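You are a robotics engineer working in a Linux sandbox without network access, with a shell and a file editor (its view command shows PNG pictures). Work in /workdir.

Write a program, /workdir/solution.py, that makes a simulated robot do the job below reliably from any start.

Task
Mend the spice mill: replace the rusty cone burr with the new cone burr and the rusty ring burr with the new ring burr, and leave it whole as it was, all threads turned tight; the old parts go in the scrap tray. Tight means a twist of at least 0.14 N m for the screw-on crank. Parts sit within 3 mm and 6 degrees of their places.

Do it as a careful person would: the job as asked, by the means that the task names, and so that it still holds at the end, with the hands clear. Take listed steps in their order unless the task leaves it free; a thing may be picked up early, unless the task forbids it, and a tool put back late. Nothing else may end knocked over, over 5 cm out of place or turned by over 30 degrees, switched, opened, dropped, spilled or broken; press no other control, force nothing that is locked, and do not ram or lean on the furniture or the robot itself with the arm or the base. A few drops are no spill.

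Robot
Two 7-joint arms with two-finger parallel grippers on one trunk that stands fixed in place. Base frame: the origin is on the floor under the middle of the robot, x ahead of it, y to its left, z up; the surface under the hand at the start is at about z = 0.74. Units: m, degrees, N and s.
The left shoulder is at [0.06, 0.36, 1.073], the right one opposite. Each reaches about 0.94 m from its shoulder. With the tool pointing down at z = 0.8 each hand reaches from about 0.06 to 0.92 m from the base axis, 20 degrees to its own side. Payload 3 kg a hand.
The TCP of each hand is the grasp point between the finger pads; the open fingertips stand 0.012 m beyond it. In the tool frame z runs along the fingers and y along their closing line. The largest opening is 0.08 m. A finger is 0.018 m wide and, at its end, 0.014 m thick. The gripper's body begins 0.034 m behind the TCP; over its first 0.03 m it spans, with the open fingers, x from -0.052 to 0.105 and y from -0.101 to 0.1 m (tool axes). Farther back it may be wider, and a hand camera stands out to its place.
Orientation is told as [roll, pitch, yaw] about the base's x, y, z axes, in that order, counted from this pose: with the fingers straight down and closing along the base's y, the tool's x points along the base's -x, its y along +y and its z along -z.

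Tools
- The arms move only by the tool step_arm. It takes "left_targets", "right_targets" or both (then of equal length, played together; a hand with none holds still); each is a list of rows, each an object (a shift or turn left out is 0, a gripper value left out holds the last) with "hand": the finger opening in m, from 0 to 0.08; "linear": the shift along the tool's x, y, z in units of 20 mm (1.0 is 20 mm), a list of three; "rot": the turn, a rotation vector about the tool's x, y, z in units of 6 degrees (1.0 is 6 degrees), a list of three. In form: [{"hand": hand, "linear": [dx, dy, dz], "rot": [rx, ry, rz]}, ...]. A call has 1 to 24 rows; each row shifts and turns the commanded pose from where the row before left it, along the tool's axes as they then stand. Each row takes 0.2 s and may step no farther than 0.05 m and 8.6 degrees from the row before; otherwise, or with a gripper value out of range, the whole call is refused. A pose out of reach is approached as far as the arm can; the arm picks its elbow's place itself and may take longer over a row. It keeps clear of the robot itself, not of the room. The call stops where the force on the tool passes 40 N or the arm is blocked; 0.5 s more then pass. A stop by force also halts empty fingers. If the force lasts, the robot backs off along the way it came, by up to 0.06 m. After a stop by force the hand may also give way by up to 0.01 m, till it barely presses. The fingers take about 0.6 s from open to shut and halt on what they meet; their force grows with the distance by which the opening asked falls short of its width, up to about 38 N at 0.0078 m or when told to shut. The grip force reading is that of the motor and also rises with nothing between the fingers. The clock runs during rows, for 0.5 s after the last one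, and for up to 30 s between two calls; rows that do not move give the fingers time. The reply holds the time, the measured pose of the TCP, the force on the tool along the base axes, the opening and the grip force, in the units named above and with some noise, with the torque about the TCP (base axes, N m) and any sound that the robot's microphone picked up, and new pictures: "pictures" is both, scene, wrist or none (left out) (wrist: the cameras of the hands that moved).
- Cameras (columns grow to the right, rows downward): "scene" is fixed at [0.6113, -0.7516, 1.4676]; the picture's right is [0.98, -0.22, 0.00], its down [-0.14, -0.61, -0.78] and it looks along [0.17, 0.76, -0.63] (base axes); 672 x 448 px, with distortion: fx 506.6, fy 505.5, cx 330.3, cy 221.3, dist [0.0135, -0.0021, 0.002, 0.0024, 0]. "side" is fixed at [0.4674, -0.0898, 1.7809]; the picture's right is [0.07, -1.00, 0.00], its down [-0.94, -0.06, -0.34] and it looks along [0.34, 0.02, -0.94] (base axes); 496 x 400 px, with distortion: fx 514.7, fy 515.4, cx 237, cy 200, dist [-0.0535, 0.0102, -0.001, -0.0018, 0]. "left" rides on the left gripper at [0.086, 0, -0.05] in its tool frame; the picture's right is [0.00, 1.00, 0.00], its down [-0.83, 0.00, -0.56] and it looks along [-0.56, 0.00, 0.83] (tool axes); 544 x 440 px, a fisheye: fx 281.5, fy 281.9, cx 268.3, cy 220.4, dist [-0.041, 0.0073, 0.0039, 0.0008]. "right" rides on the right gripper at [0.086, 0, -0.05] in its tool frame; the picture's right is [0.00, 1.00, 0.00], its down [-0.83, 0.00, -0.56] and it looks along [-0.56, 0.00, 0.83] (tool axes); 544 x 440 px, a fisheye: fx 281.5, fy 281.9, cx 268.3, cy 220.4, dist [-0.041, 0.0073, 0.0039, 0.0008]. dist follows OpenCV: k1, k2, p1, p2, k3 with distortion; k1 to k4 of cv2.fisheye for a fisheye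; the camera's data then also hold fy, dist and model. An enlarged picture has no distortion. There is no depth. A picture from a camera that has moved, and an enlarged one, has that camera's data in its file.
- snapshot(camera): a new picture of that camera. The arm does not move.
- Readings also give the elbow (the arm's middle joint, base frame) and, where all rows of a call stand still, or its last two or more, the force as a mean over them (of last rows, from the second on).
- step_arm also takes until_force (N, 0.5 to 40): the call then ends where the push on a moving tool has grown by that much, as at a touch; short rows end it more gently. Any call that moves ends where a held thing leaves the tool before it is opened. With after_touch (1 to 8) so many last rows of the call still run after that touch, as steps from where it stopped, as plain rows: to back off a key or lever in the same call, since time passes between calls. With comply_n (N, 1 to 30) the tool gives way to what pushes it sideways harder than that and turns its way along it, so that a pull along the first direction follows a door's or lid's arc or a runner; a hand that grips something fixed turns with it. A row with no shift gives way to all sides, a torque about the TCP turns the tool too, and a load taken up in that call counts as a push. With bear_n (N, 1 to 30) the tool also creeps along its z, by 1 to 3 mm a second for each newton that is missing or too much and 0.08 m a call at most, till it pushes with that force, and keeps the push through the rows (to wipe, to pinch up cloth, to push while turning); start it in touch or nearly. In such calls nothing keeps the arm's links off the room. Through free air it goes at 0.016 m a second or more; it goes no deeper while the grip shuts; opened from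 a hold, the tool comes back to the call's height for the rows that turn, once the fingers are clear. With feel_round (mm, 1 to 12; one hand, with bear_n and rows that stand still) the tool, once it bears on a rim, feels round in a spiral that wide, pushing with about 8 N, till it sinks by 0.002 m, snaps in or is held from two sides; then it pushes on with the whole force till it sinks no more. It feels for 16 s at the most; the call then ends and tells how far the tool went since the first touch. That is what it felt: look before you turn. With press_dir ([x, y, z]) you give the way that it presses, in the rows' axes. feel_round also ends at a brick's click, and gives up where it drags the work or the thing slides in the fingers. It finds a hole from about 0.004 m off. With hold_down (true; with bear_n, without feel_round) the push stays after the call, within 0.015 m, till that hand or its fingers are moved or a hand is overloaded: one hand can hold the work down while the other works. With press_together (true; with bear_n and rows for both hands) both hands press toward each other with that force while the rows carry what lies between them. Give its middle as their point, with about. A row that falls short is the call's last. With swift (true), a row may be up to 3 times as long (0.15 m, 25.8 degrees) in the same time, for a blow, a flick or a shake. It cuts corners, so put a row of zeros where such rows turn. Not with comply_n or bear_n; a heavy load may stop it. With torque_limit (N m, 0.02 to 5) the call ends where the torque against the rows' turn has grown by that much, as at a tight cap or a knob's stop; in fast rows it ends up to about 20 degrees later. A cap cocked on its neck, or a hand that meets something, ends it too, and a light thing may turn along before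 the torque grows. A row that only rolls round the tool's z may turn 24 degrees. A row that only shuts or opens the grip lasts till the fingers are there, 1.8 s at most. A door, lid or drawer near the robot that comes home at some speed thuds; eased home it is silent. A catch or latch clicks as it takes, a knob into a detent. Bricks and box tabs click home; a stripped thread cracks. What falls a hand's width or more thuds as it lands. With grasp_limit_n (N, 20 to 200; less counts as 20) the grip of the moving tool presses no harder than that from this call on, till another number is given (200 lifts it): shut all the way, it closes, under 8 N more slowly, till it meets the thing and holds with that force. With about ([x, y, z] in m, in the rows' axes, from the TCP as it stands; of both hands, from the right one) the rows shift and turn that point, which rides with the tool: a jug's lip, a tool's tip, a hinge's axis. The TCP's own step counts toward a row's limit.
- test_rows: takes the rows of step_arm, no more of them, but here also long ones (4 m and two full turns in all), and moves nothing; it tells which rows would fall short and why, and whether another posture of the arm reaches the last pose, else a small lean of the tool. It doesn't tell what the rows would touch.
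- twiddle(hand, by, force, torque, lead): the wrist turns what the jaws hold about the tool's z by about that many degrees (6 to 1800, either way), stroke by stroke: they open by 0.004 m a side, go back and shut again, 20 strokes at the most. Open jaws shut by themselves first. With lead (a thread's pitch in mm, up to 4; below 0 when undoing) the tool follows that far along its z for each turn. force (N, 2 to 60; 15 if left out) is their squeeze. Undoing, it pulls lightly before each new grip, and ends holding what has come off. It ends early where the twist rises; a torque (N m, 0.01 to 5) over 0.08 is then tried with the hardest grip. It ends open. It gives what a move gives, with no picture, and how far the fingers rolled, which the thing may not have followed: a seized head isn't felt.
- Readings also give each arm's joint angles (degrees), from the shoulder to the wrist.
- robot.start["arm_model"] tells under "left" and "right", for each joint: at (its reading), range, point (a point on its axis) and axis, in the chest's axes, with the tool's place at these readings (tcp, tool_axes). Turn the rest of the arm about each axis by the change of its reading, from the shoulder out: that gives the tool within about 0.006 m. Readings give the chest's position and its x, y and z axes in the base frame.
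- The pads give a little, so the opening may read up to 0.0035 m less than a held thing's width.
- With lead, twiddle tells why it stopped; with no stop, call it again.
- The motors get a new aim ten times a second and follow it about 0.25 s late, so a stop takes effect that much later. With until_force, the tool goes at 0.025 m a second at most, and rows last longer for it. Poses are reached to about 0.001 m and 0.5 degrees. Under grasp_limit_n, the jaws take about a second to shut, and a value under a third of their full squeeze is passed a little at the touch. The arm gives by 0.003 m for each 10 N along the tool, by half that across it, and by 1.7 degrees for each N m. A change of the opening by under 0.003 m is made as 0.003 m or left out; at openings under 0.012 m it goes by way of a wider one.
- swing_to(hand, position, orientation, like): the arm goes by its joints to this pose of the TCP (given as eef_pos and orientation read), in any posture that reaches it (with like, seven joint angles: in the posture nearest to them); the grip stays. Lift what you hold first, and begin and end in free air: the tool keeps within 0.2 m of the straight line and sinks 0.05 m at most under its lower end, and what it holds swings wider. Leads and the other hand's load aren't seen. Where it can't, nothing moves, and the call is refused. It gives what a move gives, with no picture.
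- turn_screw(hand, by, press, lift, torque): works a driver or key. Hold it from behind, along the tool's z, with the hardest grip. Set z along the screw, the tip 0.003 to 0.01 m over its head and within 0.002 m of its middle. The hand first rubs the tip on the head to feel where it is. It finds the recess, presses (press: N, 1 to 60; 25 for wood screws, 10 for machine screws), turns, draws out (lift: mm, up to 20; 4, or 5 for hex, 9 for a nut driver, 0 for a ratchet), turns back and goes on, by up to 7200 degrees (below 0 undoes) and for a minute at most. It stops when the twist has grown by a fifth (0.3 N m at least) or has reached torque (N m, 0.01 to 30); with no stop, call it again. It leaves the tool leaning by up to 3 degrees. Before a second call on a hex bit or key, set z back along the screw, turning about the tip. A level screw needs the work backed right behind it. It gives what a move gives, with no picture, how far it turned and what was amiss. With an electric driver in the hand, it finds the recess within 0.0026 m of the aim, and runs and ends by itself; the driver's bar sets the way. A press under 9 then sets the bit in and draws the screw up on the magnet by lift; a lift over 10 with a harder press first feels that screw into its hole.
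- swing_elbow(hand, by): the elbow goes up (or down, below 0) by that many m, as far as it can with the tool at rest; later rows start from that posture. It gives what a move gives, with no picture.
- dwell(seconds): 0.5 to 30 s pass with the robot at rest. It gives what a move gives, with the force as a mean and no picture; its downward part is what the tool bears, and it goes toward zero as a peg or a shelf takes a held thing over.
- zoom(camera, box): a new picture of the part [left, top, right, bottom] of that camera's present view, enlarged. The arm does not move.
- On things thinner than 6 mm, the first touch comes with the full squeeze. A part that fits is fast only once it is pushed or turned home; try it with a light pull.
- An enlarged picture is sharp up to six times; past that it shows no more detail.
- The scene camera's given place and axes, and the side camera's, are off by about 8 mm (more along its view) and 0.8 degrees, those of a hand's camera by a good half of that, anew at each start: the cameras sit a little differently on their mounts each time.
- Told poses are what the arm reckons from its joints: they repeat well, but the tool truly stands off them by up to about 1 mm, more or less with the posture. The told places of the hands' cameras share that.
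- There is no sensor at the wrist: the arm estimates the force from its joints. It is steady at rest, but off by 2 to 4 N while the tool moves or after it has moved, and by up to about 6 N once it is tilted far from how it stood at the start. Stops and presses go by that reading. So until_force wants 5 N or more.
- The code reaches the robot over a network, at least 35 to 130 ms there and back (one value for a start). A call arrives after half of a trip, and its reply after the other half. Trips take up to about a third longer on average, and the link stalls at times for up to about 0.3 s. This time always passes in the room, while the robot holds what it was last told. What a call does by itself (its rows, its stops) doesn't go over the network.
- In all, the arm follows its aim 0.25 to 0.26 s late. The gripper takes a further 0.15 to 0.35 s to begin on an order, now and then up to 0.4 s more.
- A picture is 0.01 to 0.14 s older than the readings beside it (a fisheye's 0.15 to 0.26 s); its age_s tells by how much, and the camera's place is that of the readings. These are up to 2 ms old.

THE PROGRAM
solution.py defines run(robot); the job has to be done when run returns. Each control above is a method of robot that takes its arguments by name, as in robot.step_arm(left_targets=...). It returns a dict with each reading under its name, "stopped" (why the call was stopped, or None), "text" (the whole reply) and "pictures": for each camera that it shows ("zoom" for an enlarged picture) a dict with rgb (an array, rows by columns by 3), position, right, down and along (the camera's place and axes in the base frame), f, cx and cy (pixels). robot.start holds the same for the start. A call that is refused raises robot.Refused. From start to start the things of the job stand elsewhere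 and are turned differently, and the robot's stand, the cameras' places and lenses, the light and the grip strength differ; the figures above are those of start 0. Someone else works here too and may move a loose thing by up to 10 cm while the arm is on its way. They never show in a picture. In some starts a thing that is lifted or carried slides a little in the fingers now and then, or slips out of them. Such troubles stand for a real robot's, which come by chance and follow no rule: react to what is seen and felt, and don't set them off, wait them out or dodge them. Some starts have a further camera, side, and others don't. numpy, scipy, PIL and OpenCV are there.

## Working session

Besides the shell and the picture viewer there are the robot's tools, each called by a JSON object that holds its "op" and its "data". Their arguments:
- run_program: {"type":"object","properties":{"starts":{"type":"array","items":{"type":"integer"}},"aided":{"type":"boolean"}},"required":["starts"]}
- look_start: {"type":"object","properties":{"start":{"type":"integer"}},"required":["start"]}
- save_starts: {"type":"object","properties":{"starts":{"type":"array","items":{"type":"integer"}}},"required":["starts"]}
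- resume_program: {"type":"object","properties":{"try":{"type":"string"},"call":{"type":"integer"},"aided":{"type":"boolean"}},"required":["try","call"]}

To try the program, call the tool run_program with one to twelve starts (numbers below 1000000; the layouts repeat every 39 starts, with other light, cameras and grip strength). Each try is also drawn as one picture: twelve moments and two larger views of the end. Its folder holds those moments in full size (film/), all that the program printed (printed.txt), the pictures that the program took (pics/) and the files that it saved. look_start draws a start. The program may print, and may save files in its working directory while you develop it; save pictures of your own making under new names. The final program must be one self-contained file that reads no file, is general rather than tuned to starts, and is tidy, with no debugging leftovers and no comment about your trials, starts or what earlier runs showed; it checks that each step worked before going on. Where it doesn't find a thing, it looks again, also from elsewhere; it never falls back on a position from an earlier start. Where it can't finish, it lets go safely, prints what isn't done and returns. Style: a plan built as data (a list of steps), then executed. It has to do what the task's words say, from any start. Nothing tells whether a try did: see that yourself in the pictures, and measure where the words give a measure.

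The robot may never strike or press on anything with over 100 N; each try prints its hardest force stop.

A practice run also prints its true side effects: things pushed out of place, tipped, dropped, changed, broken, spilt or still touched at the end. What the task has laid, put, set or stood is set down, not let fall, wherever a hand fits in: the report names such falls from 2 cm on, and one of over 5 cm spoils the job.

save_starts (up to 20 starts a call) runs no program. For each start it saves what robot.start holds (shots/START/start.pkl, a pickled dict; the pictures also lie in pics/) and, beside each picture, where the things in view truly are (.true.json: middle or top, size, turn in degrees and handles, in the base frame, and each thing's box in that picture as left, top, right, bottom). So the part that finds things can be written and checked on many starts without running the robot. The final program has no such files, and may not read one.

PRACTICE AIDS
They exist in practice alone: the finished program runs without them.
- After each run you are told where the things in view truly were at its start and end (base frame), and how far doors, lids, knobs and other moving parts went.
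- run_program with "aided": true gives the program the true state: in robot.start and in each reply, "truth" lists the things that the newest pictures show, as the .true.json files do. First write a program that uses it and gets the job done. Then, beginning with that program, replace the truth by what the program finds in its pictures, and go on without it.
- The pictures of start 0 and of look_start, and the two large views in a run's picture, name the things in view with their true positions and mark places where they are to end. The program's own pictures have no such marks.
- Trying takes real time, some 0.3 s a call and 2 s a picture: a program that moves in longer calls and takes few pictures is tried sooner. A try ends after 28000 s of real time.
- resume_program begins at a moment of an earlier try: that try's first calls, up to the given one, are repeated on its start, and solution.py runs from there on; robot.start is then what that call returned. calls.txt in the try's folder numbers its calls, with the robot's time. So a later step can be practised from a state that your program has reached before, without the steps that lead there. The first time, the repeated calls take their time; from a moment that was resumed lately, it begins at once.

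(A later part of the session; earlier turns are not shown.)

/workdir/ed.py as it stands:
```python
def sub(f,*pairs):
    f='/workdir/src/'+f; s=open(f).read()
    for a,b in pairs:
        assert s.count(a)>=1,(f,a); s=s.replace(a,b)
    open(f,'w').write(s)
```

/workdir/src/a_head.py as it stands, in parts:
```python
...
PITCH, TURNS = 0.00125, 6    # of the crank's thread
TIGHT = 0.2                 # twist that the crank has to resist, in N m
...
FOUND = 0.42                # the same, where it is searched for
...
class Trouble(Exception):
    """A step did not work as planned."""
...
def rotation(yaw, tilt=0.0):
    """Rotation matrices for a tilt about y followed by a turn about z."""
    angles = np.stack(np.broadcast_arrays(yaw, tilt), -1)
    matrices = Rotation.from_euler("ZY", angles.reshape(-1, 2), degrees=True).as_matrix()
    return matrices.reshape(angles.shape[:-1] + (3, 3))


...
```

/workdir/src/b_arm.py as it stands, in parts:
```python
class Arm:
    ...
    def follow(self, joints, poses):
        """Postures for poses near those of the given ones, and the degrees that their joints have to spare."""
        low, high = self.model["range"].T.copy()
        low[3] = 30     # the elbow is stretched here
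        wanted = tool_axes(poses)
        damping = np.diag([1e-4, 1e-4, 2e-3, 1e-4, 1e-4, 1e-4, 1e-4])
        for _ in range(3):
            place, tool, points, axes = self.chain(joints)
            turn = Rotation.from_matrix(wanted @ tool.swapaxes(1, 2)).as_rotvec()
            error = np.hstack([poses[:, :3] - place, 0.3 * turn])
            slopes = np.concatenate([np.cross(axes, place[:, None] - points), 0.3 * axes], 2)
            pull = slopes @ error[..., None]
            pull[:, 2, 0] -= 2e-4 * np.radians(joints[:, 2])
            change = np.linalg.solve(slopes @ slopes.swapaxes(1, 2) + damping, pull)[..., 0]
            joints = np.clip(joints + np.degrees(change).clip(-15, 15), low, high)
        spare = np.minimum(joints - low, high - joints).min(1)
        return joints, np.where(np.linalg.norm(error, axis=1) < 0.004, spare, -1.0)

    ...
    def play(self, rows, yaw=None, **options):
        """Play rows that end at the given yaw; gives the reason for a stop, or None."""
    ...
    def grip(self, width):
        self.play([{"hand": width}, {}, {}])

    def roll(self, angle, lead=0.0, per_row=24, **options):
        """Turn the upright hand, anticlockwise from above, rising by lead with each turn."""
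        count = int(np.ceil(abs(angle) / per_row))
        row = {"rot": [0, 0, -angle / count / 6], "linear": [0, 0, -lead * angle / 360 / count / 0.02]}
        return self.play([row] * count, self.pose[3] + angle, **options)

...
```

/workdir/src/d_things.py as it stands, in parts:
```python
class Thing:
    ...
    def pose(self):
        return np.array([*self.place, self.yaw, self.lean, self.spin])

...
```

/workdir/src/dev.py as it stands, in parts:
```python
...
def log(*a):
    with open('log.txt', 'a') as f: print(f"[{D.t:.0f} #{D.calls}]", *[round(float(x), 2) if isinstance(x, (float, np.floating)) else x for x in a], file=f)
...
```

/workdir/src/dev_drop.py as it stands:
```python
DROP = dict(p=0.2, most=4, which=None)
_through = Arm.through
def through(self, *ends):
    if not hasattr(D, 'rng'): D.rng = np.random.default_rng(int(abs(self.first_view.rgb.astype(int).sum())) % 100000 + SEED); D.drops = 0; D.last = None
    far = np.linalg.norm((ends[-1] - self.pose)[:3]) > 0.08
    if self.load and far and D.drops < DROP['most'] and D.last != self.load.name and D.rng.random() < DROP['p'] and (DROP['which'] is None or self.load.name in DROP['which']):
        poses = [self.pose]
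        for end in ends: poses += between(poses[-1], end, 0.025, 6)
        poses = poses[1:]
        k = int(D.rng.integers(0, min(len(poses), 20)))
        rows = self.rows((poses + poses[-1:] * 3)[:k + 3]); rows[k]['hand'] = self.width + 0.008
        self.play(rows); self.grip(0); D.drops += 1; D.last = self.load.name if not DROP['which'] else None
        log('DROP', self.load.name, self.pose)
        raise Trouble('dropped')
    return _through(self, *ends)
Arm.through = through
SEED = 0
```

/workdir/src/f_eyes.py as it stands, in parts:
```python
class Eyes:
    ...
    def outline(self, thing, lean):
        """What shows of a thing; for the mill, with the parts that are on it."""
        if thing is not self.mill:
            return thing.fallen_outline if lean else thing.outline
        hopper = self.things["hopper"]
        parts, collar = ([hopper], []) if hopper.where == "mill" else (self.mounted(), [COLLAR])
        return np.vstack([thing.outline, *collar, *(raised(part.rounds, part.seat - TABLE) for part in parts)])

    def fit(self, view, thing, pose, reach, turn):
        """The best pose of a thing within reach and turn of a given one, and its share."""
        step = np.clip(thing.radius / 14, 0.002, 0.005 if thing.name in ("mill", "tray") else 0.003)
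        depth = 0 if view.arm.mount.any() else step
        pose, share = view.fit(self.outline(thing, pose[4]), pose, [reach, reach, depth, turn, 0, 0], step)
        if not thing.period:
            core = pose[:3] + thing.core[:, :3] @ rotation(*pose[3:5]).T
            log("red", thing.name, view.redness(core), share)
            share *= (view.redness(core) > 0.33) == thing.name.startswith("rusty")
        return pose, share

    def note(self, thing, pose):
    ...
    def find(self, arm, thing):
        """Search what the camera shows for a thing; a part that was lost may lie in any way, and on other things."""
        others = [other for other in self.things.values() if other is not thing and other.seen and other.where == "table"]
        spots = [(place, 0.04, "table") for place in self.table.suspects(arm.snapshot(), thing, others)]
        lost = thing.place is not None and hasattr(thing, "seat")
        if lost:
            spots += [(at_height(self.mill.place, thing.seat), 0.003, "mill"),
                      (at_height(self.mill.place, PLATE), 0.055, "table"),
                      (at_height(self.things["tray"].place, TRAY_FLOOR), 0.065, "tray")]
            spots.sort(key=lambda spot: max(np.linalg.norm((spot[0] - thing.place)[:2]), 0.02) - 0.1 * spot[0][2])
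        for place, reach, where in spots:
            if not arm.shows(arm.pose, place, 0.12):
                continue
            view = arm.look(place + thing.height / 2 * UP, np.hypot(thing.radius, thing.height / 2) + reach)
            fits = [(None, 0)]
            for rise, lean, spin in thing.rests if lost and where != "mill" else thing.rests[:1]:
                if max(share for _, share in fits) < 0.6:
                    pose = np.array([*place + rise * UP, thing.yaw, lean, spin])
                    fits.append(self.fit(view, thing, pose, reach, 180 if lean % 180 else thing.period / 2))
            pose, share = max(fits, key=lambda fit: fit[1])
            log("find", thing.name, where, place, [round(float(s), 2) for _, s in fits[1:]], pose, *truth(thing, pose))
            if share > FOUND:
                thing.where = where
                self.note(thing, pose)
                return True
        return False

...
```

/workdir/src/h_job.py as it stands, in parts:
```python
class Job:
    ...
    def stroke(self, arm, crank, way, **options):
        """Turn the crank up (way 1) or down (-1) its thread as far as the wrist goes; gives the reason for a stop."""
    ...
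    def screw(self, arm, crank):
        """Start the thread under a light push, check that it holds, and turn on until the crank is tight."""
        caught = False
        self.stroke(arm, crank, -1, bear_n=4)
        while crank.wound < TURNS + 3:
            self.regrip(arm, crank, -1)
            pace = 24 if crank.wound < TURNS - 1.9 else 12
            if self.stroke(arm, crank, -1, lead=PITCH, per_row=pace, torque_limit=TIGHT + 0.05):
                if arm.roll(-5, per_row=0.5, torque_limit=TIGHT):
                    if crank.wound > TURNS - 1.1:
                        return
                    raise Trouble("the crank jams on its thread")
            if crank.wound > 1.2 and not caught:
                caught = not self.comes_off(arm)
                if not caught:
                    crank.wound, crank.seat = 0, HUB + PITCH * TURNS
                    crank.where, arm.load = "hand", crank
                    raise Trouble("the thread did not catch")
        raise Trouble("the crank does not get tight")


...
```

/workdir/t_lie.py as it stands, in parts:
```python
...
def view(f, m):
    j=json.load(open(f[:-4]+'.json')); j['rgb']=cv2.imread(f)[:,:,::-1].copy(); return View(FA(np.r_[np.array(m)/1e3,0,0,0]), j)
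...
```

```bash
cd /workdir && for s in 7 12 2; do echo == $s; grep -E "stroke|pull" runs/021_start$s/log.txt | tail -14 | cut -c1-120; tail -2 runs/021_start$s/log.txt | cut -c1-120; tail -22 runs/021_start$s/calls.txt | tr '\n' ';'; echo; done; tail -32 runs/020_start3/calls.txt | tr '\n' ';'
```

```text
== 7
[180 #111] stroke 0.25 [  0.733  -0.065   0.921 213.7     0.   ] None
[183 #113] pull True 0.0
[195 #119] stroke -0.51 [  0.733  -0.065   0.922 213.8     0.2  ] None
[196 #120] pull False 6.2
[624 #379] stroke 0.75 [  0.734  -0.066   0.921 -58.     -0.4  ] None
[634 #384] stroke 1.42 [  0.734  -0.066   0.92  -58.3    -0.1  ] None
[637 #386] pull True 0.0
[649 #393] stroke 2.08 [  0.734  -0.065   0.919 -58.7     0.   ] None
[663 #400] stroke 2.64 [  0.734  -0.066   0.919 -19.1     0.   ] stopped in row 9 (right hand): the torque grew by the a
[674 #406] stroke 3.31 [  0.734  -0.065   0.917 -54.7     0.2  ] None
[687 #413] stroke 3.97 [  0.733  -0.064   0.916 -55.      0.2  ] None
[699 #420] stroke 4.64 [  0.734  -0.065   0.916 -55.2    -0.1  ] None
[717 #427] stroke 5.31 [  0.734  -0.065   0.915 -55.      0.2  ] None
[732 #434] stroke 5.97 [  0.734  -0.066   0.914 -52.7    -0.1  ] stopped in row 20 (right hand): the torque grew by the 
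[736 #438] sight crank 0.42 [-0.436 -0.333  0.     4.782  0.     0.   ] err [-0.797  0.531 -0.958] tilt 0
[736 #438] settled True 0.55 0
455 705.2 s step_arm;456 706.4 s step_arm;457 707.5 s step_arm;458 709.1 s step_arm;459 716.9 s step_arm;460 718.9 s step_arm;461 721.5 s step_arm;462 722.6 s step_arm;463 723.8 s step_arm;464 725.0 s step_arm;465 726.6 s step_arm;466 731.8 s step_arm;467 733.1 s step_arm;468 734.5 s step_arm;469 735.9 s step_arm;470 736.0 s zoom;471 737.8 s step_arm;472 739.4 s step_arm;473 740.5 s step_arm;474 741.9 s step_arm;475 744.4 s swing_to;476 746.0 s step_arm;
== 12
[189 #119] pull True -0.1
[203 #127] stroke -0.42 [  0.59    0.015   0.922 225.3     0.1  ] None
[205 #128] pull False 5.5
[580 #349] stroke 0.42 [  0.59    0.016   0.922 -47.9     0.3  ] None
[593 #356] stroke 0.68 [  0.59    0.016   0.92  126.9    -0.3  ] stopped in row 5 (right hand): the torque grew by the a
[606 #362] stroke 1.35 [  0.591   0.016   0.919 -28.7    -0.2  ] None
[608 #364] pull True 0.0
[621 #370] stroke 2.02 [  0.591   0.016   0.919 -28.7     0.2  ] None
[631 #375] stroke 2.68 [  0.591   0.016   0.918 -29.4    -0.1  ] None
[641 #380] stroke 3.35 [  0.591   0.016   0.917 -30.3     0.1  ] None
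[654 #386] stroke 4.02 [  0.591   0.015   0.916 -30.5     0.   ] None
[666 #393] stroke 4.69 [  0.591   0.015   0.916 -30.8    -0.1  ] None
[679 #399] stroke 5.35 [  0.591   0.015   0.915 -30.5    -0.1  ] None
[694 #404] stroke 6.0 [  0.591   0.016   0.914 -25.5     0.1  ] stopped in row 20 (right hand): the torque grew by the a
[699 #408] sight crank 0.42 [ 0.516  0.     0.    -9.602  0.     0.   ] err [-0.494  0.305 -1.   ] tilt 0
[699 #408] settled True 0.52 0
424 666.0 s step_arm;425 667.5 s step_arm;426 670.1 s step_arm;427 671.3 s step_arm;428 672.5 s step_arm;429 674.1 s step_arm;430 679.4 s step_arm;431 681.8 s step_arm;432 684.4 s step_arm;433 685.6 s step_arm;434 687.1 s step_arm;435 693.7 s step_arm;436 696.1 s step_arm;437 697.7 s step_arm;438 699.1 s step_arm;439 699.2 s zoom;440 701.0 s step_arm;441 702.4 s step_arm;442 703.5 s step_arm;443 704.9 s step_arm;444 707.1 s swing_to;445 708.7 s step_arm;
== 2
[176 #107] stroke 0.42 [  0.559  -0.112   0.921 207.4     0.   ] None
[178 #109] pull True -0.0
[190 #115] stroke -0.34 [  0.56   -0.112   0.922 208.3    -0.3  ] None
[192 #116] pull False 6.5
[712 #437] stroke 0.5 [  0.559  -0.112   0.922 -65.1    -0.3  ] None
[722 #442] stroke 1.25 [  0.559  -0.112   0.92  -65.5     0.2  ] None
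[724 #444] pull True 0.1
[737 #451] stroke 2.0 [  0.559  -0.113   0.919 -65.5     0.   ] None
[750 #457] stroke 2.75 [  0.56   -0.113   0.918 -65.7     0.   ] None
[763 #463] stroke 3.5 [  0.56   -0.113   0.917 -66.1    -0.1  ] None
[776 #470] stroke 4.25 [  0.559  -0.112   0.916 -66.1     0.   ] None
[791 #475] stroke 5.0 [  0.56   -0.113   0.915 -66.4    -0.1  ] None
[807 #481] stroke 5.75 [  0.56   -0.113   0.914 -66.4     0.   ] None
[820 #488] stroke 5.98 [  0.559  -0.112   0.914 120.4     0.1  ] stopped in row 8 (right hand): the torque grew by the a
[824 #492] sight crank 0.54 [0.249 0.    0.    6.11  0.    0.   ] err [ 0.719 -0.465 -0.977] tilt 0
[824 #492] settled True 0.25 0
514 796.4 s step_arm;515 797.5 s step_arm;516 798.7 s step_arm;517 800.3 s step_arm;518 806.7 s step_arm;519 809.0 s step_arm;520 811.9 s step_arm;521 813.1 s step_arm;522 814.3 s step_arm;523 815.4 s step_arm;524 817.0 s step_arm;525 820.0 s step_arm;526 821.2 s step_arm;527 823.0 s step_arm;528 824.4 s step_arm;529 824.4 s zoom;530 826.1 s step_arm;531 827.7 s step_arm;532 828.8 s step_arm;533 830.0 s step_arm;534 833.0 s swing_to;535 834.6 s step_arm;
476 751.6 s step_arm;477 754.6 s step_arm;478 756.5 s step_arm;479 759.5 s step_arm;480 761.0 s step_arm;481 762.2 s step_arm;482 763.4 s step_arm;483 765.1 s step_arm;484 766.3 s step_arm;485 768.9 s step_arm;486 770.4 s step_arm;487 771.4 s step_arm;488 772.7 s step_arm;489 773.9 s step_arm;490 775.2 s step_arm;491 776.8 s step_arm;492 785.7 s step_arm;493 788.1 s step_arm;494 791.1 s step_arm;495 792.3 s step_arm;496 793.8 s step_arm;497 798.7 s step_arm;498 800.1 s step_arm;499 801.8 s step_arm;500 803.2 s step_arm;501 803.4 s zoom;502 805.2 s step_arm;503 806.8 s step_arm;504 808.1 s step_arm;505 809.5 s step_arm;506 811.6 s swing_to;507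 813.2 s step_arm;
```

```bash
cd /workdir && cat > solution.py <<'E'
import numpy as np
def run(robot):
    hand='right'
    def tr():
        r=robot.zoom(camera=hand,box=[150,100,400,350]); return {t['name'][:6]:t['yaw'] for t in r['truth'] if t['name'] in('hopper','screw-on crank')}
    def st(rows,**k): return robot.step_arm(right_targets=rows,**k)
    yaw=lambda r:r['right_orientation'][2]
    r=robot.start; print(tr(), r['right_torque'])
    for lim in (0.1,0.14,0.18,0.22,0.26,0.3,0.4):
        st([{'hand':0.044},{},{}]); r=st([{'hand':0},{},{}]); y=yaw(r); t0=r['right_torque'][2]
        r=st([{'rot':[0,0,-0.25/6]}]*20,torque_limit=lim)
        print(lim,round(yaw(r)-y,1),t0,r['right_torque'][2],(r['stopped'] or '')[:18],tr()['screw-'])
        if not r['stopped']: break
E
```

```text
(no output)
```

{"op": "resume_program", "data": {"try": "021_start7", "call": 467, "aided": true}}

```text
start 7: the program ran to its end; ended at 760 s after 21 calls; force stops 0; side effects: cm crank is still touched; picture: runs/022_start7/film.png
truly, at the start (base frame, m): spice mill middle [0.732, -0.063, 0.824], turned -133.0 degrees; new cone burr middle [0.56, -0.385, 0.761], turned -102.0 degrees; new ring burr middle [0.634, -0.268, 0.752], turned 50.0 degrees; hopper middle [0.734, -0.065, 0.865], turned -133.0 degrees; screw-on crank middle [0.756, -0.086, 0.915], turned -133.0 degrees; rusty cone burr middle [0.734, -0.065, 0.849], turned -133.0 degrees; rusty ring burr middle [0.734, -0.065, 0.84], turned -133.0 degrees; scrap top [0.675, 0.17, 0.744], turned -90.0 degrees; scrap tray middle [0.675, 0.17, 0.752], turned -90.0 degrees
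truly, at the end (base frame, m): spice mill middle [0.732, -0.063, 0.824], turned -133.0 degrees; new cone burr middle [0.734, -0.065, 0.849], turned -163.0 degrees; new ring burr middle [0.734, -0.066, 0.84], turned 49.0 degrees; hopper middle [0.734, -0.065, 0.865], turned -134.0 degrees; screw-on crank middle [0.759, -0.082, 0.916], turned -123.0 degrees; rusty cone burr middle [0.635, 0.151, 0.765], turned 18.0 degrees; rusty ring burr middle [0.675, 0.19, 0.756], turned -133.0 degrees; scrap top [0.675, 0.17, 0.744], turned -90.0 degrees; scrap tray middle [0.675, 0.17, 0.752], turned -90.0 degrees; leaflet middle [1.036, -0.118, 0.873], turned -91.0 degrees
{'hopper': -134.0, 'screw-': -128.0} [-0.12, 0.03, -0.23]
0.1 0.1 -0.14 -0.15 stopped in row 3 ( -128.0
0.14 0.1 -0.13 -0.16 stopped in row 3 ( -128.0
0.18 0.1 -0.14 -0.17 stopped in row 4 ( -128.0
0.22 0.2 -0.14 -0.16 stopped in row 4 ( -127.0
0.26 4.7 -0.14 -0.34  -123.0
```

{"op": "resume_program", "data": {"try": "021_start12", "call": 436, "aided": true}}

```text
start 12: the program ran to its end; ended at 727 s after 21 calls; force stops 0; side effects: cm crank is still touched; picture: runs/023_start12/film.png
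truly, at the start (base frame, m): spice mill middle [0.588, 0.016, 0.824], turned -93.0 degrees; new cone burr middle [0.561, -0.196, 0.761], turned 177.0 degrees; new ring burr middle [0.705, -0.119, 0.752], turned -79.0 degrees; hopper middle [0.591, 0.016, 0.865], turned -93.0 degrees; screw-on crank middle [0.621, 0.014, 0.915], turned -93.0 degrees; rusty cone burr middle [0.591, 0.016, 0.849], turned -93.0 degrees; rusty ring burr middle [0.591, 0.016, 0.84], turned -93.0 degrees; scrap top [0.725, 0.27, 0.744], turned -90.0 degrees
truly, at the end (base frame, m): spice mill middle [0.588, 0.016, 0.824], turned -93.0 degrees; new cone burr middle [0.591, 0.015, 0.849], turned 157.0 degrees; new ring burr middle [0.591, 0.016, 0.84], turned -83.0 degrees; hopper middle [0.591, 0.016, 0.865], turned -92.0 degrees; screw-on crank middle [0.621, 0.013, 0.916], turned -94.0 degrees; rusty cone burr middle [0.684, 0.288, 0.765], turned -113.0 degrees; rusty ring burr middle [0.726, 0.252, 0.756], turned 1.0 degrees; scrap top [0.725, 0.27, 0.744], turned -90.0 degrees; scrap tray middle [0.725, 0.27, 0.752], turned -90.0 degrees; leaflet middle [0.959, -0.096, 0.873], turned -77.0 degrees
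{'hopper': -92.0, 'screw-': -102.0} [0.12, 0.09, 0.06]
0.1 0.1 0.02 0.0 stopped in row 4 ( -102.0
0.14 0.1 0.01 -0.01 stopped in row 3 ( -102.0
0.18 0.2 0.01 -0.01 stopped in row 3 ( -102.0
0.22 3.3 0.01 0.07 stopped in row 15  -98.0
0.26 4.3 -0.04 -0.24  -94.0
```

{"op": "resume_program", "data": {"try": "021_start2", "call": 526, "aided": true}}

```text
start 2: the program ran to its end; ended at 848 s after 21 calls; force stops 0; side effects: cm crank is still touched; picture: runs/024_start2/film.png
truly, at the start (base frame, m): spice mill middle [0.556, -0.112, 0.824], turned -80.0 degrees; new cone burr middle [0.738, -0.172, 0.761], turned 80.0 degrees; new ring burr middle [0.437, -0.256, 0.752], turned 108.0 degrees; hopper middle [0.559, -0.112, 0.865], turned -80.0 degrees; screw-on crank middle [0.589, -0.106, 0.915], turned -80.0 degrees; rusty cone burr middle [0.559, -0.112, 0.849], turned -80.0 degrees; rusty ring burr middle [0.559, -0.112, 0.84], turned -80.0 degrees; scrap top [0.675, 0.12, 0.744], turned -90.0 degrees
truly, at the end (base frame, m): spice mill middle [0.556, -0.112, 0.824], turned -80.0 degrees; new cone burr middle [0.559, -0.112, 0.849], turned 80.0 degrees; new ring burr middle [0.558, -0.112, 0.84], turned 119.0 degrees; hopper middle [0.558, -0.112, 0.865], turned -80.0 degrees; screw-on crank middle [0.588, -0.101, 0.916], turned -70.0 degrees; rusty cone burr middle [0.631, 0.102, 0.765], turned 116.0 degrees; rusty ring burr middle [0.679, 0.136, 0.756], turned -20.0 degrees; scrap top [0.675, 0.12, 0.744], turned -90.0 degrees; scrap tray middle [0.675, 0.12, 0.752], turned -90.0 degrees
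{'hopper': -80.0, 'screw-': -74.0} [0.11, -0.2, 0.03]
0.1 0.1 0.13 0.11 stopped in row 3 ( -74.0
0.14 0.1 0.12 0.08 stopped in row 3 ( -74.0
0.18 0.1 0.12 0.09 stopped in row 4 ( -74.0
0.22 0.2 0.12 0.08 stopped in row 4 ( -74.0
0.26 4.4 0.12 -0.09  -70.0
```

```bash
cd /workdir && cat > solution.py <<'E'
import numpy as np
def run(robot):
    hand='right'
    def tr():
        r=robot.zoom(camera=hand,box=[150,100,400,350]); return [t['yaw'] for n in ('screw-on crank','hopper') for t in r['truth'] if t['name']==n]
    def st(rows,**k): return robot.step_arm(right_targets=rows,**k)
    yaw=lambda r:r['right_orientation'][2]
    st([{'hand':0.044},{},{}]); r=st([{'hand':0},{},{}]); y=yaw(r); print(tr(), r['right_torque'][2])
    def go(steps):
        out=[]
        for a in steps:
            r=st([{'rot':[0,0,-a/6/6],'linear':[0,0,-0.00125*a/360/6/0.02]}]*6); out.append(f"{yaw(r)-y:.0f}:{r['right_torque'][2]:.2f}/{r['right_contact_force'][2]:.0f}")
            if abs(r['right_torque'][2])>0.6: break
        print(' '.join(out), tr())
    go([2]*5+[5]*4+[10]*7)
    go([-10]*7+[-5]*4+[-2]*5)
    go([-2]*5); go([-2]*5); go([-2]*5)
    go([2]*5+[5]*4)
E
```

```text
(no output)
```

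{"op": "resume_program", "data": {"try": "021_start7", "call": 467, "aided": true}}

```text
start 7: the program ran to its end; ended at 837 s after 65 calls; force stops 0; side effects: cm crank is still touched; picture: runs/025_start7/film.png
truly, at the start (base frame, m): spice mill middle [0.732, -0.063, 0.824], turned -133.0 degrees; new cone burr middle [0.56, -0.385, 0.761], turned -102.0 degrees; new ring burr middle [0.634, -0.268, 0.752], turned 50.0 degrees; hopper middle [0.734, -0.065, 0.865], turned -133.0 degrees; screw-on crank middle [0.756, -0.086, 0.915], turned -133.0 degrees; rusty cone burr middle [0.734, -0.065, 0.849], turned -133.0 degrees; rusty ring burr middle [0.734, -0.065, 0.84], turned -133.0 degrees; scrap top [0.675, 0.17, 0.744], turned -90.0 degrees; scrap tray middle [0.675, 0.17, 0.752], turned -90.0 degrees
truly, at the end (base frame, m): spice mill middle [0.732, -0.063, 0.824], turned -133.0 degrees; new cone burr middle [0.734, -0.065, 0.849], turned -163.0 degrees; new ring burr middle [0.734, -0.066, 0.84], turned 49.0 degrees; hopper middle [0.734, -0.065, 0.865], turned -134.0 degrees; screw-on crank middle [0.763, -0.073, 0.916], turned -105.0 degrees; rusty cone burr middle [0.635, 0.151, 0.765], turned 18.0 degrees; rusty ring burr middle [0.675, 0.19, 0.756], turned -133.0 degrees; scrap top [0.675, 0.17, 0.744], turned -90.0 degrees; scrap tray middle [0.675, 0.17, 0.752], turned -90.0 degrees; leaflet middle [1.036, -0.118, 0.873], turned -91.0 degrees
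[-128.0, -134.0] -0.14
2:-0.42/0 4:-0.40/1 6:-0.36/1 8:-0.29/1 10:-0.33/1 15:-0.23/1 20:-0.13/1 25:-0.10/0 30:-0.12/1 40:-0.05/0 50:-0.01/0 60:0.03/0 70:-0.15/0 80:0.10/1 90:-0.08/1 100:-0.12/1 [-28.0, -134.0]
90:-0.21/1 80:-0.11/1 70:-0.04/0 60:-0.05/0 50:0.05/-1 40:0.08/1 30:-0.17/1 25:-0.19/1 20:0.00/0 15:-0.02/1 10:0.10/2 8:0.10/2 6:0.14/1 4:0.08/0 3:0.18/0 0:0.20/-0 [-127.0, -134.0]
-2:0.19/1 -3:0.15/0 -5:0.23/1 -7:0.30/-0 -9:0.40/0 [-135.0, -134.0]
-11:0.43/-1 -13:0.28/-0 -15:0.25/0 -17:0.33/-0 -19:0.27/1 [-135.0, -134.0]
-21:0.26/0 -23:0.22/0 -25:0.09/0 -27:0.07/1 -30:-0.04/0 [-135.0, -134.0]
-28:-0.43/0 -26:-0.46/-0 -24:-0.35/-1 -22:-0.38/-0 -20:-0.33/-0 -15:-0.28/-1 -10:-0.31/-0 -5:-0.07/0 0:-0.18/0 [-105.0, -134.0]
```

{"op": "resume_program", "data": {"try": "021_start12", "call": 436, "aided": true}}

```text
start 12: the program ran to its end; ended at 800 s after 65 calls; force stops 0; side effects: cm crank is still touched; picture: runs/026_start12/film.png
truly, at the start (base frame, m): spice mill middle [0.588, 0.016, 0.824], turned -93.0 degrees; new cone burr middle [0.561, -0.196, 0.761], turned 177.0 degrees; new ring burr middle [0.705, -0.119, 0.752], turned -79.0 degrees; hopper middle [0.591, 0.016, 0.865], turned -93.0 degrees; screw-on crank middle [0.621, 0.014, 0.915], turned -93.0 degrees; rusty cone burr middle [0.591, 0.016, 0.849], turned -93.0 degrees; rusty ring burr middle [0.591, 0.016, 0.84], turned -93.0 degrees; scrap top [0.725, 0.27, 0.744], turned -90.0 degrees
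truly, at the end (base frame, m): spice mill middle [0.588, 0.016, 0.824], turned -93.0 degrees; new cone burr middle [0.591, 0.015, 0.849], turned 157.0 degrees; new ring burr middle [0.591, 0.016, 0.84], turned -83.0 degrees; hopper middle [0.591, 0.016, 0.865], turned -92.0 degrees; screw-on crank middle [0.621, 0.02, 0.916], turned -81.0 degrees; rusty cone burr middle [0.684, 0.288, 0.765], turned -113.0 degrees; rusty ring burr middle [0.726, 0.252, 0.756], turned 1.0 degrees; scrap top [0.725, 0.27, 0.744], turned -90.0 degrees; scrap tray middle [0.725, 0.27, 0.752], turned -90.0 degrees; leaflet middle [0.959, -0.096, 0.873], turned -77.0 degrees
[-102.0, -92.0] 0.0
2:-0.25/1 4:-0.23/0 6:-0.22/-1 7:-0.21/-1 10:-0.24/1 15:-0.12/-0 20:-0.05/1 25:-0.01/0 30:0.02/1 40:-0.02/1 50:-0.14/-1 60:-0.06/1 70:-0.11/1 80:-0.10/1 90:-0.01/-0 100:-0.14/1 [-2.0, -92.0]
90:-0.03/1 80:-0.02/0 70:-0.13/0 60:-0.08/0 50:0.01/0 40:0.01/-0 30:-0.14/2 25:-0.02/0 20:-0.05/-1 15:-0.03/1 10:0.12/-0 8:0.14/1 6:0.14/2 4:0.14/0 2:0.09/1 1:0.10/-0 [-102.0, -92.0]
-1:0.10/0 -4:0.27/1 -5:0.09/1 -8:0.20/2 -9:0.41/1 [-110.0, -92.0]
-11:0.39/-0 -13:0.53/0 -15:0.41/1 -17:0.37/1 -19:0.34/2 [-110.0, -92.0]
-21:0.30/2 -23:0.30/1 -25:0.24/1 -27:0.18/1 -29:0.17/0 [-110.0, -92.0]
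-28:-0.27/0 -26:-0.31/-0 -24:-0.36/1 -22:-0.30/0 -20:-0.32/1 -15:-0.27/0 -10:-0.18/1 -5:-0.20/0 -0:-0.04/0 [-81.0, -92.0]
```

```bash
cd /workdir && python3 - <<'E'
from ed import sub
sub('h_job.py',("""            if self.stroke(arm, crank, -1, lead=PITCH, per_row=pace, torque_limit=TIGHT + 0.05):
                if arm.roll(-5, per_row=0.5, torque_limit=TIGHT):
                    if crank.wound > TURNS - 1.1:
                        return
                    raise Trouble("the crank jams on its thread")
""","""            stiff = self.stroke(arm, crank, -1, lead=PITCH, per_row=pace, torque_limit=TIGHT + 0.05)
            if (stiff or crank.wound > TURNS) and arm.roll(-5, per_row=0.5, torque_limit=TIGHT):
                if crank.wound < TURNS - 1.1:
                    raise Trouble("the crank jams on its thread")
                arm.roll(-7, per_row=1, torque_limit=2 * TIGHT)
                return
"""))
sub('b_arm.py',("""        self.play([{"hand": width}, {}, {}])
""","""        for _ in range(3):
            if not self.play([{"hand": width}, {}, {}]):
                return
"""))
sub('f_eyes.py',("""        pose, share = view.fit(self.outline(thing, pose[4]), pose, [reach, reach, depth, turn, 0, 0], step)
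        if not thing.period:
            core = pose[:3] + thing.core[:, :3] @ rotation(*pose[3:5]).T
            log("red", thing.name, view.redness(core), share)
            share *= (view.redness(core) > 0.33) == thing.name.startswith("rusty")
        return pose, share
""","""        return view.fit(self.outline(thing, pose[4]), pose, [reach, reach, depth, turn, 0, 0], step)

    def mistaken(self, view, thing, pose):
        \"\"\"Whether what was taken for a burr has the colour of its rusty or new twin.\"\"\"
        if thing.period:
            return False
        redness = view.redness(pose[:3] + thing.core[:, :3] @ rotation(*pose[3:5]).T)
        log("red", thing.name, redness)
        return redness < 0.2 if thing.name.startswith("rusty") else redness > 0.33
"""),
("""            fits = [(None, 0)]
""","""            fits = []
"""),
("if max(share for _, share in fits) < 0.6:","if all(share < 0.6 for _, share in fits):"),
("for _, s in fits[1:]]","for _, s in fits]"),
("            if share > FOUND:\n                thing.where","            if share > FOUND and not self.mistaken(view, thing, pose):\n                thing.where"))
E
sed -i 's/DROP = dict(p=0.2, most=4, which=None)/DROP = dict(p=0.22, most=5, which=None)/' src/dev_drop.py; ./mk dev_drop.py
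```

```text
1144 ../solution.py
```

{"op": "run_program", "data": {"starts": [6,13,14,15,16,17], "aided": true}}

```text
start 6: the program ran to its end; ended at 231 s after 152 calls; force stops 0; side effects: none; picture: runs/027_start6/film.png
truly, at the start (base frame, m): spice mill middle [0.726, -0.084, 0.824], turned -84.0 degrees; new cone burr middle [0.597, -0.133, 0.761], turned 43.0 degrees; new ring burr middle [0.606, -0.23, 0.752], turned -78.0 degrees; hopper middle [0.729, -0.084, 0.865], turned -84.0 degrees; screw-on crank middle [0.759, -0.081, 0.915], turned -84.0 degrees; rusty cone burr middle [0.729, -0.084, 0.849], turned -84.0 degrees; rusty ring burr middle [0.729, -0.084, 0.84], turned -84.0 degrees; scrap top [0.725, 0.17, 0.744], turned -90.0 degrees
truly, at the end (base frame, m): spice mill middle [0.726, -0.084, 0.824], turned -84.0 degrees; new cone burr middle [0.597, -0.133, 0.761], turned 43.0 degrees; new ring burr middle [0.606, -0.23, 0.752], turned -78.0 degrees; hopper middle [0.73, -0.083, 0.865], turned -84.0 degrees; screw-on crank middle [0.764, -0.414, 0.753], turned -40.0 degrees; rusty cone burr middle [0.73, -0.083, 0.849], turned -84.0 degrees; rusty ring burr middle [0.729, -0.083, 0.84], turned -84.0 degrees; scrap top [0.725, 0.17, 0.744], turned -90.0 degrees
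Trying again: dropped.
Stopped: no arm can take the crank. Not done: [('move', 'crank', 'table'), ('move', 'hopper', 'table'), ('move', 'rusty ring', 'tray'), ('move', 'rusty cone', 'tray'), ('move', 'new cone', 'mill'), ('move', 'new ring', 'mill'), ('move', 'hopper', 'mill'), ('move', 'crank', 'mill'), ('withdraw',)]

start 13: the program ran to its end; ended at 326 s after 188 calls; force stops 0; side effects: none; picture: runs/027_start13/film.png
truly, at the start (base frame, m): spice mill middle [0.565, -0.054, 0.824], turned -77.0 degrees; new cone burr middle [0.754, -0.163, 0.761], turned 54.0 degrees; new ring burr middle [0.719, -0.008, 0.752], turned 93.0 degrees; hopper middle [0.568, -0.053, 0.865], turned -77.0 degrees; screw-on crank middle [0.598, -0.046, 0.915], turned -77.0 degrees; rusty cone burr middle [0.568, -0.053, 0.849], turned -77.0 degrees; rusty ring burr middle [0.568, -0.053, 0.84], turned -77.0 degrees; scrap top [0.675, 0.27, 0.744], turned -90.0 degrees; scrap tray middle [0.675, 0.27, 0.752], turned -90.0 degrees
truly, at the end (base frame, m): spice mill middle [0.565, -0.054, 0.824], turned -77.0 degrees; new cone burr middle [0.754, -0.163, 0.761], turned 54.0 degrees; new ring burr middle [0.719, -0.008, 0.752], turned 93.0 degrees; hopper middle [0.568, -0.053, 0.865], turned -77.0 degrees; screw-on crank middle [0.524, -0.248, 0.759], turned 174.0 degrees; rusty cone burr middle [0.568, -0.053, 0.849], turned -77.0 degrees; rusty ring burr middle [0.568, -0.053, 0.84], turned -77.0 degrees; scrap top [0.675, 0.27, 0.744], turned -90.0 degrees; scrap tray middle [0.675, 0.27, 0.752], turned -90.0 degrees
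Trying again: dropped.
Trying again: the right arm was stopped: stopped in row 5 (right hand): the held thing left the tool; the commanded pose is now the measured one.
Stopped: no arm can take the crank. Not done: [('move', 'crank', 'table'), ('move', 'hopper', 'table'), ('move', 'rusty ring', 'tray'), ('move', 'rusty cone', 'tray'), ('move', 'new cone', 'mill'), ('move', 'new ring', 'mill'), ('move', 'hopper', 'mill'), ('move', 'crank', 'mill'), ('withdraw',)]

start 14: the program ran to its end; ended at 491 s after 271 calls; force stops 0; side effects: none; picture: runs/027_start14/film.png
truly, at the start (base frame, m): spice mill middle [0.769, 0.029, 0.824], turned -41.0 degrees; new cone burr middle [0.593, 0.006, 0.761], turned 124.0 degrees; new ring burr middle [0.789, -0.175, 0.752], turned 25.0 degrees; hopper middle [0.771, 0.031, 0.865], turned -41.0 degrees; screw-on crank middle [0.791, 0.055, 0.915], turned -41.0 degrees; rusty cone burr middle [0.771, 0.031, 0.849], turned -41.0 degrees; rusty ring burr middle [0.771, 0.031, 0.84], turned -41.0 degrees; scrap top [0.725, 0.27, 0.744], turned -90.0 degrees
truly, at the end (base frame, m): spice mill middle [0.769, 0.029, 0.824], turned -41.0 degrees; new cone burr middle [0.593, 0.006, 0.761], turned 124.0 degrees; new ring burr middle [0.789, -0.175, 0.752], turned 25.0 degrees; hopper middle [0.486, 0.176, 0.771], turned 0.0 degrees; screw-on crank middle [0.576, -0.232, 0.759], turned -136.0 degrees; rusty cone burr middle [0.771, 0.031, 0.849], turned -41.0 degrees; rusty ring burr middle [0.481, 0.381, 0.763], turned 90.0 degrees; scrap top [0.724, 0.27, 0.744], turned -90.0 degrees
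Trying again: dropped.
Trying again: the rusty ring is not where it was.
Stopped: no arm can take the rusty ring. Not done: [('move', 'rusty ring', 'tray'), ('move', 'rusty cone', 'tray'), ('move', 'new cone', 'mill'), ('move', 'new ring', 'mill'), ('move', 'hopper', 'mill'), ('move', 'crank', 'mill'), ('withdraw',)]

start 15: the program ran to its end; ended at 411 s after 260 calls; force stops 0; side effects: cm cone worn was dropped, not set down; picture: runs/027_start15/film.png
truly, at the start (base frame, m): spice mill middle [0.538, -0.092, 0.824], turned -87.0 degrees; new cone burr middle [0.67, -0.219, 0.761], turned 177.0 degrees; new ring burr middle [0.469, -0.332, 0.752], turned 143.0 degrees; hopper middle [0.541, -0.091, 0.865], turned -87.0 degrees; screw-on crank middle [0.571, -0.09, 0.915], turned -87.0 degrees; rusty cone burr middle [0.541, -0.091, 0.849], turned -87.0 degrees; rusty ring burr middle [0.541, -0.091, 0.84], turned -87.0 degrees; scrap top [0.625, 0.22, 0.744], turned -90.0 degrees
truly, at the end (base frame, m): spice mill middle [0.538, -0.091, 0.824], turned -87.0 degrees; new cone burr middle [0.67, -0.219, 0.761], turned 177.0 degrees; new ring burr middle [0.469, -0.332, 0.752], turned 143.0 degrees; hopper middle [0.729, 0.034, 0.771], turned 180.0 degrees; screw-on crank middle [0.667, -0.484, 0.759], turned -165.0 degrees; rusty cone burr middle [0.572, 0.041, 0.751], turned -175.0 degrees; rusty ring burr middle [0.624, 0.238, 0.756], turned -17.0 degrees; scrap top [0.625, 0.22, 0.744], turned -90.0 degrees; scrap tray middle [0.625, 0.22, 0.752], turned -90.0 degrees
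Trying again: dropped.
Stopped: no arm can take the rusty cone. Not done: [('move', 'rusty cone', 'tray'), ('move', 'new cone', 'mill'), ('move', 'new ring', 'mill'), ('move', 'hopper', 'mill'), ('move', 'crank', 'mill'), ('withdraw',)]

start 16: the program ran to its end; ended at 443 s after 259 calls; force stops 0; side effects: none; picture: runs/027_start16/film.png
truly, at the start (base frame, m): spice mill middle [0.511, -0.013, 0.824], turned -40.0 degrees; new cone burr middle [0.65, -0.063, 0.761], turned -1.0 degrees; new ring burr middle [0.59, -0.229, 0.752], turned -141.0 degrees; hopper middle [0.513, -0.011, 0.865], turned -40.0 degrees; screw-on crank middle [0.533, 0.013, 0.915], turned -40.0 degrees; rusty cone burr middle [0.513, -0.011, 0.849], turned -40.0 degrees; rusty ring burr middle [0.513, -0.011, 0.84], turned -40.0 degrees; scrap top [0.625, 0.22, 0.744], turned -90.0 degrees; scrap tray middle [0.625, 0.22, 0.752], turned -90.0 degrees
truly, at the end (base frame, m): spice mill middle [0.511, -0.013, 0.824], turned -40.0 degrees; new cone burr middle [0.65, -0.063, 0.761], turned -1.0 degrees; new ring burr middle [0.59, -0.229, 0.752], turned -141.0 degrees; hopper middle [0.848, -0.178, 0.778], turned -56.0 degrees; screw-on crank middle [0.527, -0.484, 0.759], turned -165.0 degrees; rusty cone burr middle [0.513, -0.011, 0.849], turned -40.0 degrees; rusty ring burr middle [0.513, -0.011, 0.84], turned -40.0 degrees; scrap top [0.625, 0.22, 0.744], turned -90.0 degrees; scrap tray middle [0.625, 0.22, 0.752], turned -90.0 degrees
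Trying again: dropped.
Stopped: no arm can take the hopper. Not done: [('move', 'hopper', 'table'), ('move', 'rusty ring', 'tray'), ('move', 'rusty cone', 'tray'), ('move', 'new cone', 'mill'), ('move', 'new ring', 'mill'), ('move', 'hopper', 'mill'), ('move', 'crank', 'mill'), ('withdraw',)]

start 17: the program ran to its end; ended at 1023 s after 640 calls; force stops 0; side effects: cm cone worn was dropped, not set down; cm ring worn was dropped, not set down; picture: runs/027_start17/film.png
truly, at the start (base frame, m): spice mill middle [0.633, -0.096, 0.824], turned -36.0 degrees; new cone burr middle [0.794, -0.245, 0.761], turned 75.0 degrees; new ring burr middle [0.726, -0.391, 0.752], turned -18.0 degrees; hopper middle [0.635, -0.093, 0.865], turned -36.0 degrees; screw-on crank middle [0.652, -0.069, 0.915], turned -36.0 degrees; rusty cone burr middle [0.635, -0.093, 0.849], turned -36.0 degrees; rusty ring burr middle [0.635, -0.093, 0.84], turned -36.0 degrees; scrap top [0.725, 0.17, 0.744], turned -90.0 degrees
truly, at the end (base frame, m): spice mill middle [0.633, -0.096, 0.824], turned -36.0 degrees; new cone burr middle [0.635, -0.094, 0.849], turned -110.0 degrees; new ring burr middle [0.636, -0.093, 0.84], turned -17.0 degrees; hopper middle [0.636, -0.094, 0.865], turned -37.0 degrees; screw-on crank middle [0.654, -0.069, 0.915], turned -38.0 degrees; rusty cone burr middle [0.709, 0.146, 0.755], turned -81.0 degrees; rusty ring burr middle [0.725, 0.189, 0.756], turned -24.0 degrees; scrap top [0.726, 0.169, 0.744], turned -90.0 degrees
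Trying again: dropped.
Trying again: dropped.
Trying again: dropped.
Trying again: dropped.
Trying again: dropped.
Trying again: the right arm was stopped: stopped in row 4 (right hand): the held thing left the tool; the commanded pose is now the measured one.
Trying again: the new cone is not where it was.
Trying again: the left arm was stopped: stopped in row 11 (left hand): the held thing left the tool; the commanded pose is now the measured one.
The mill is mended.
```

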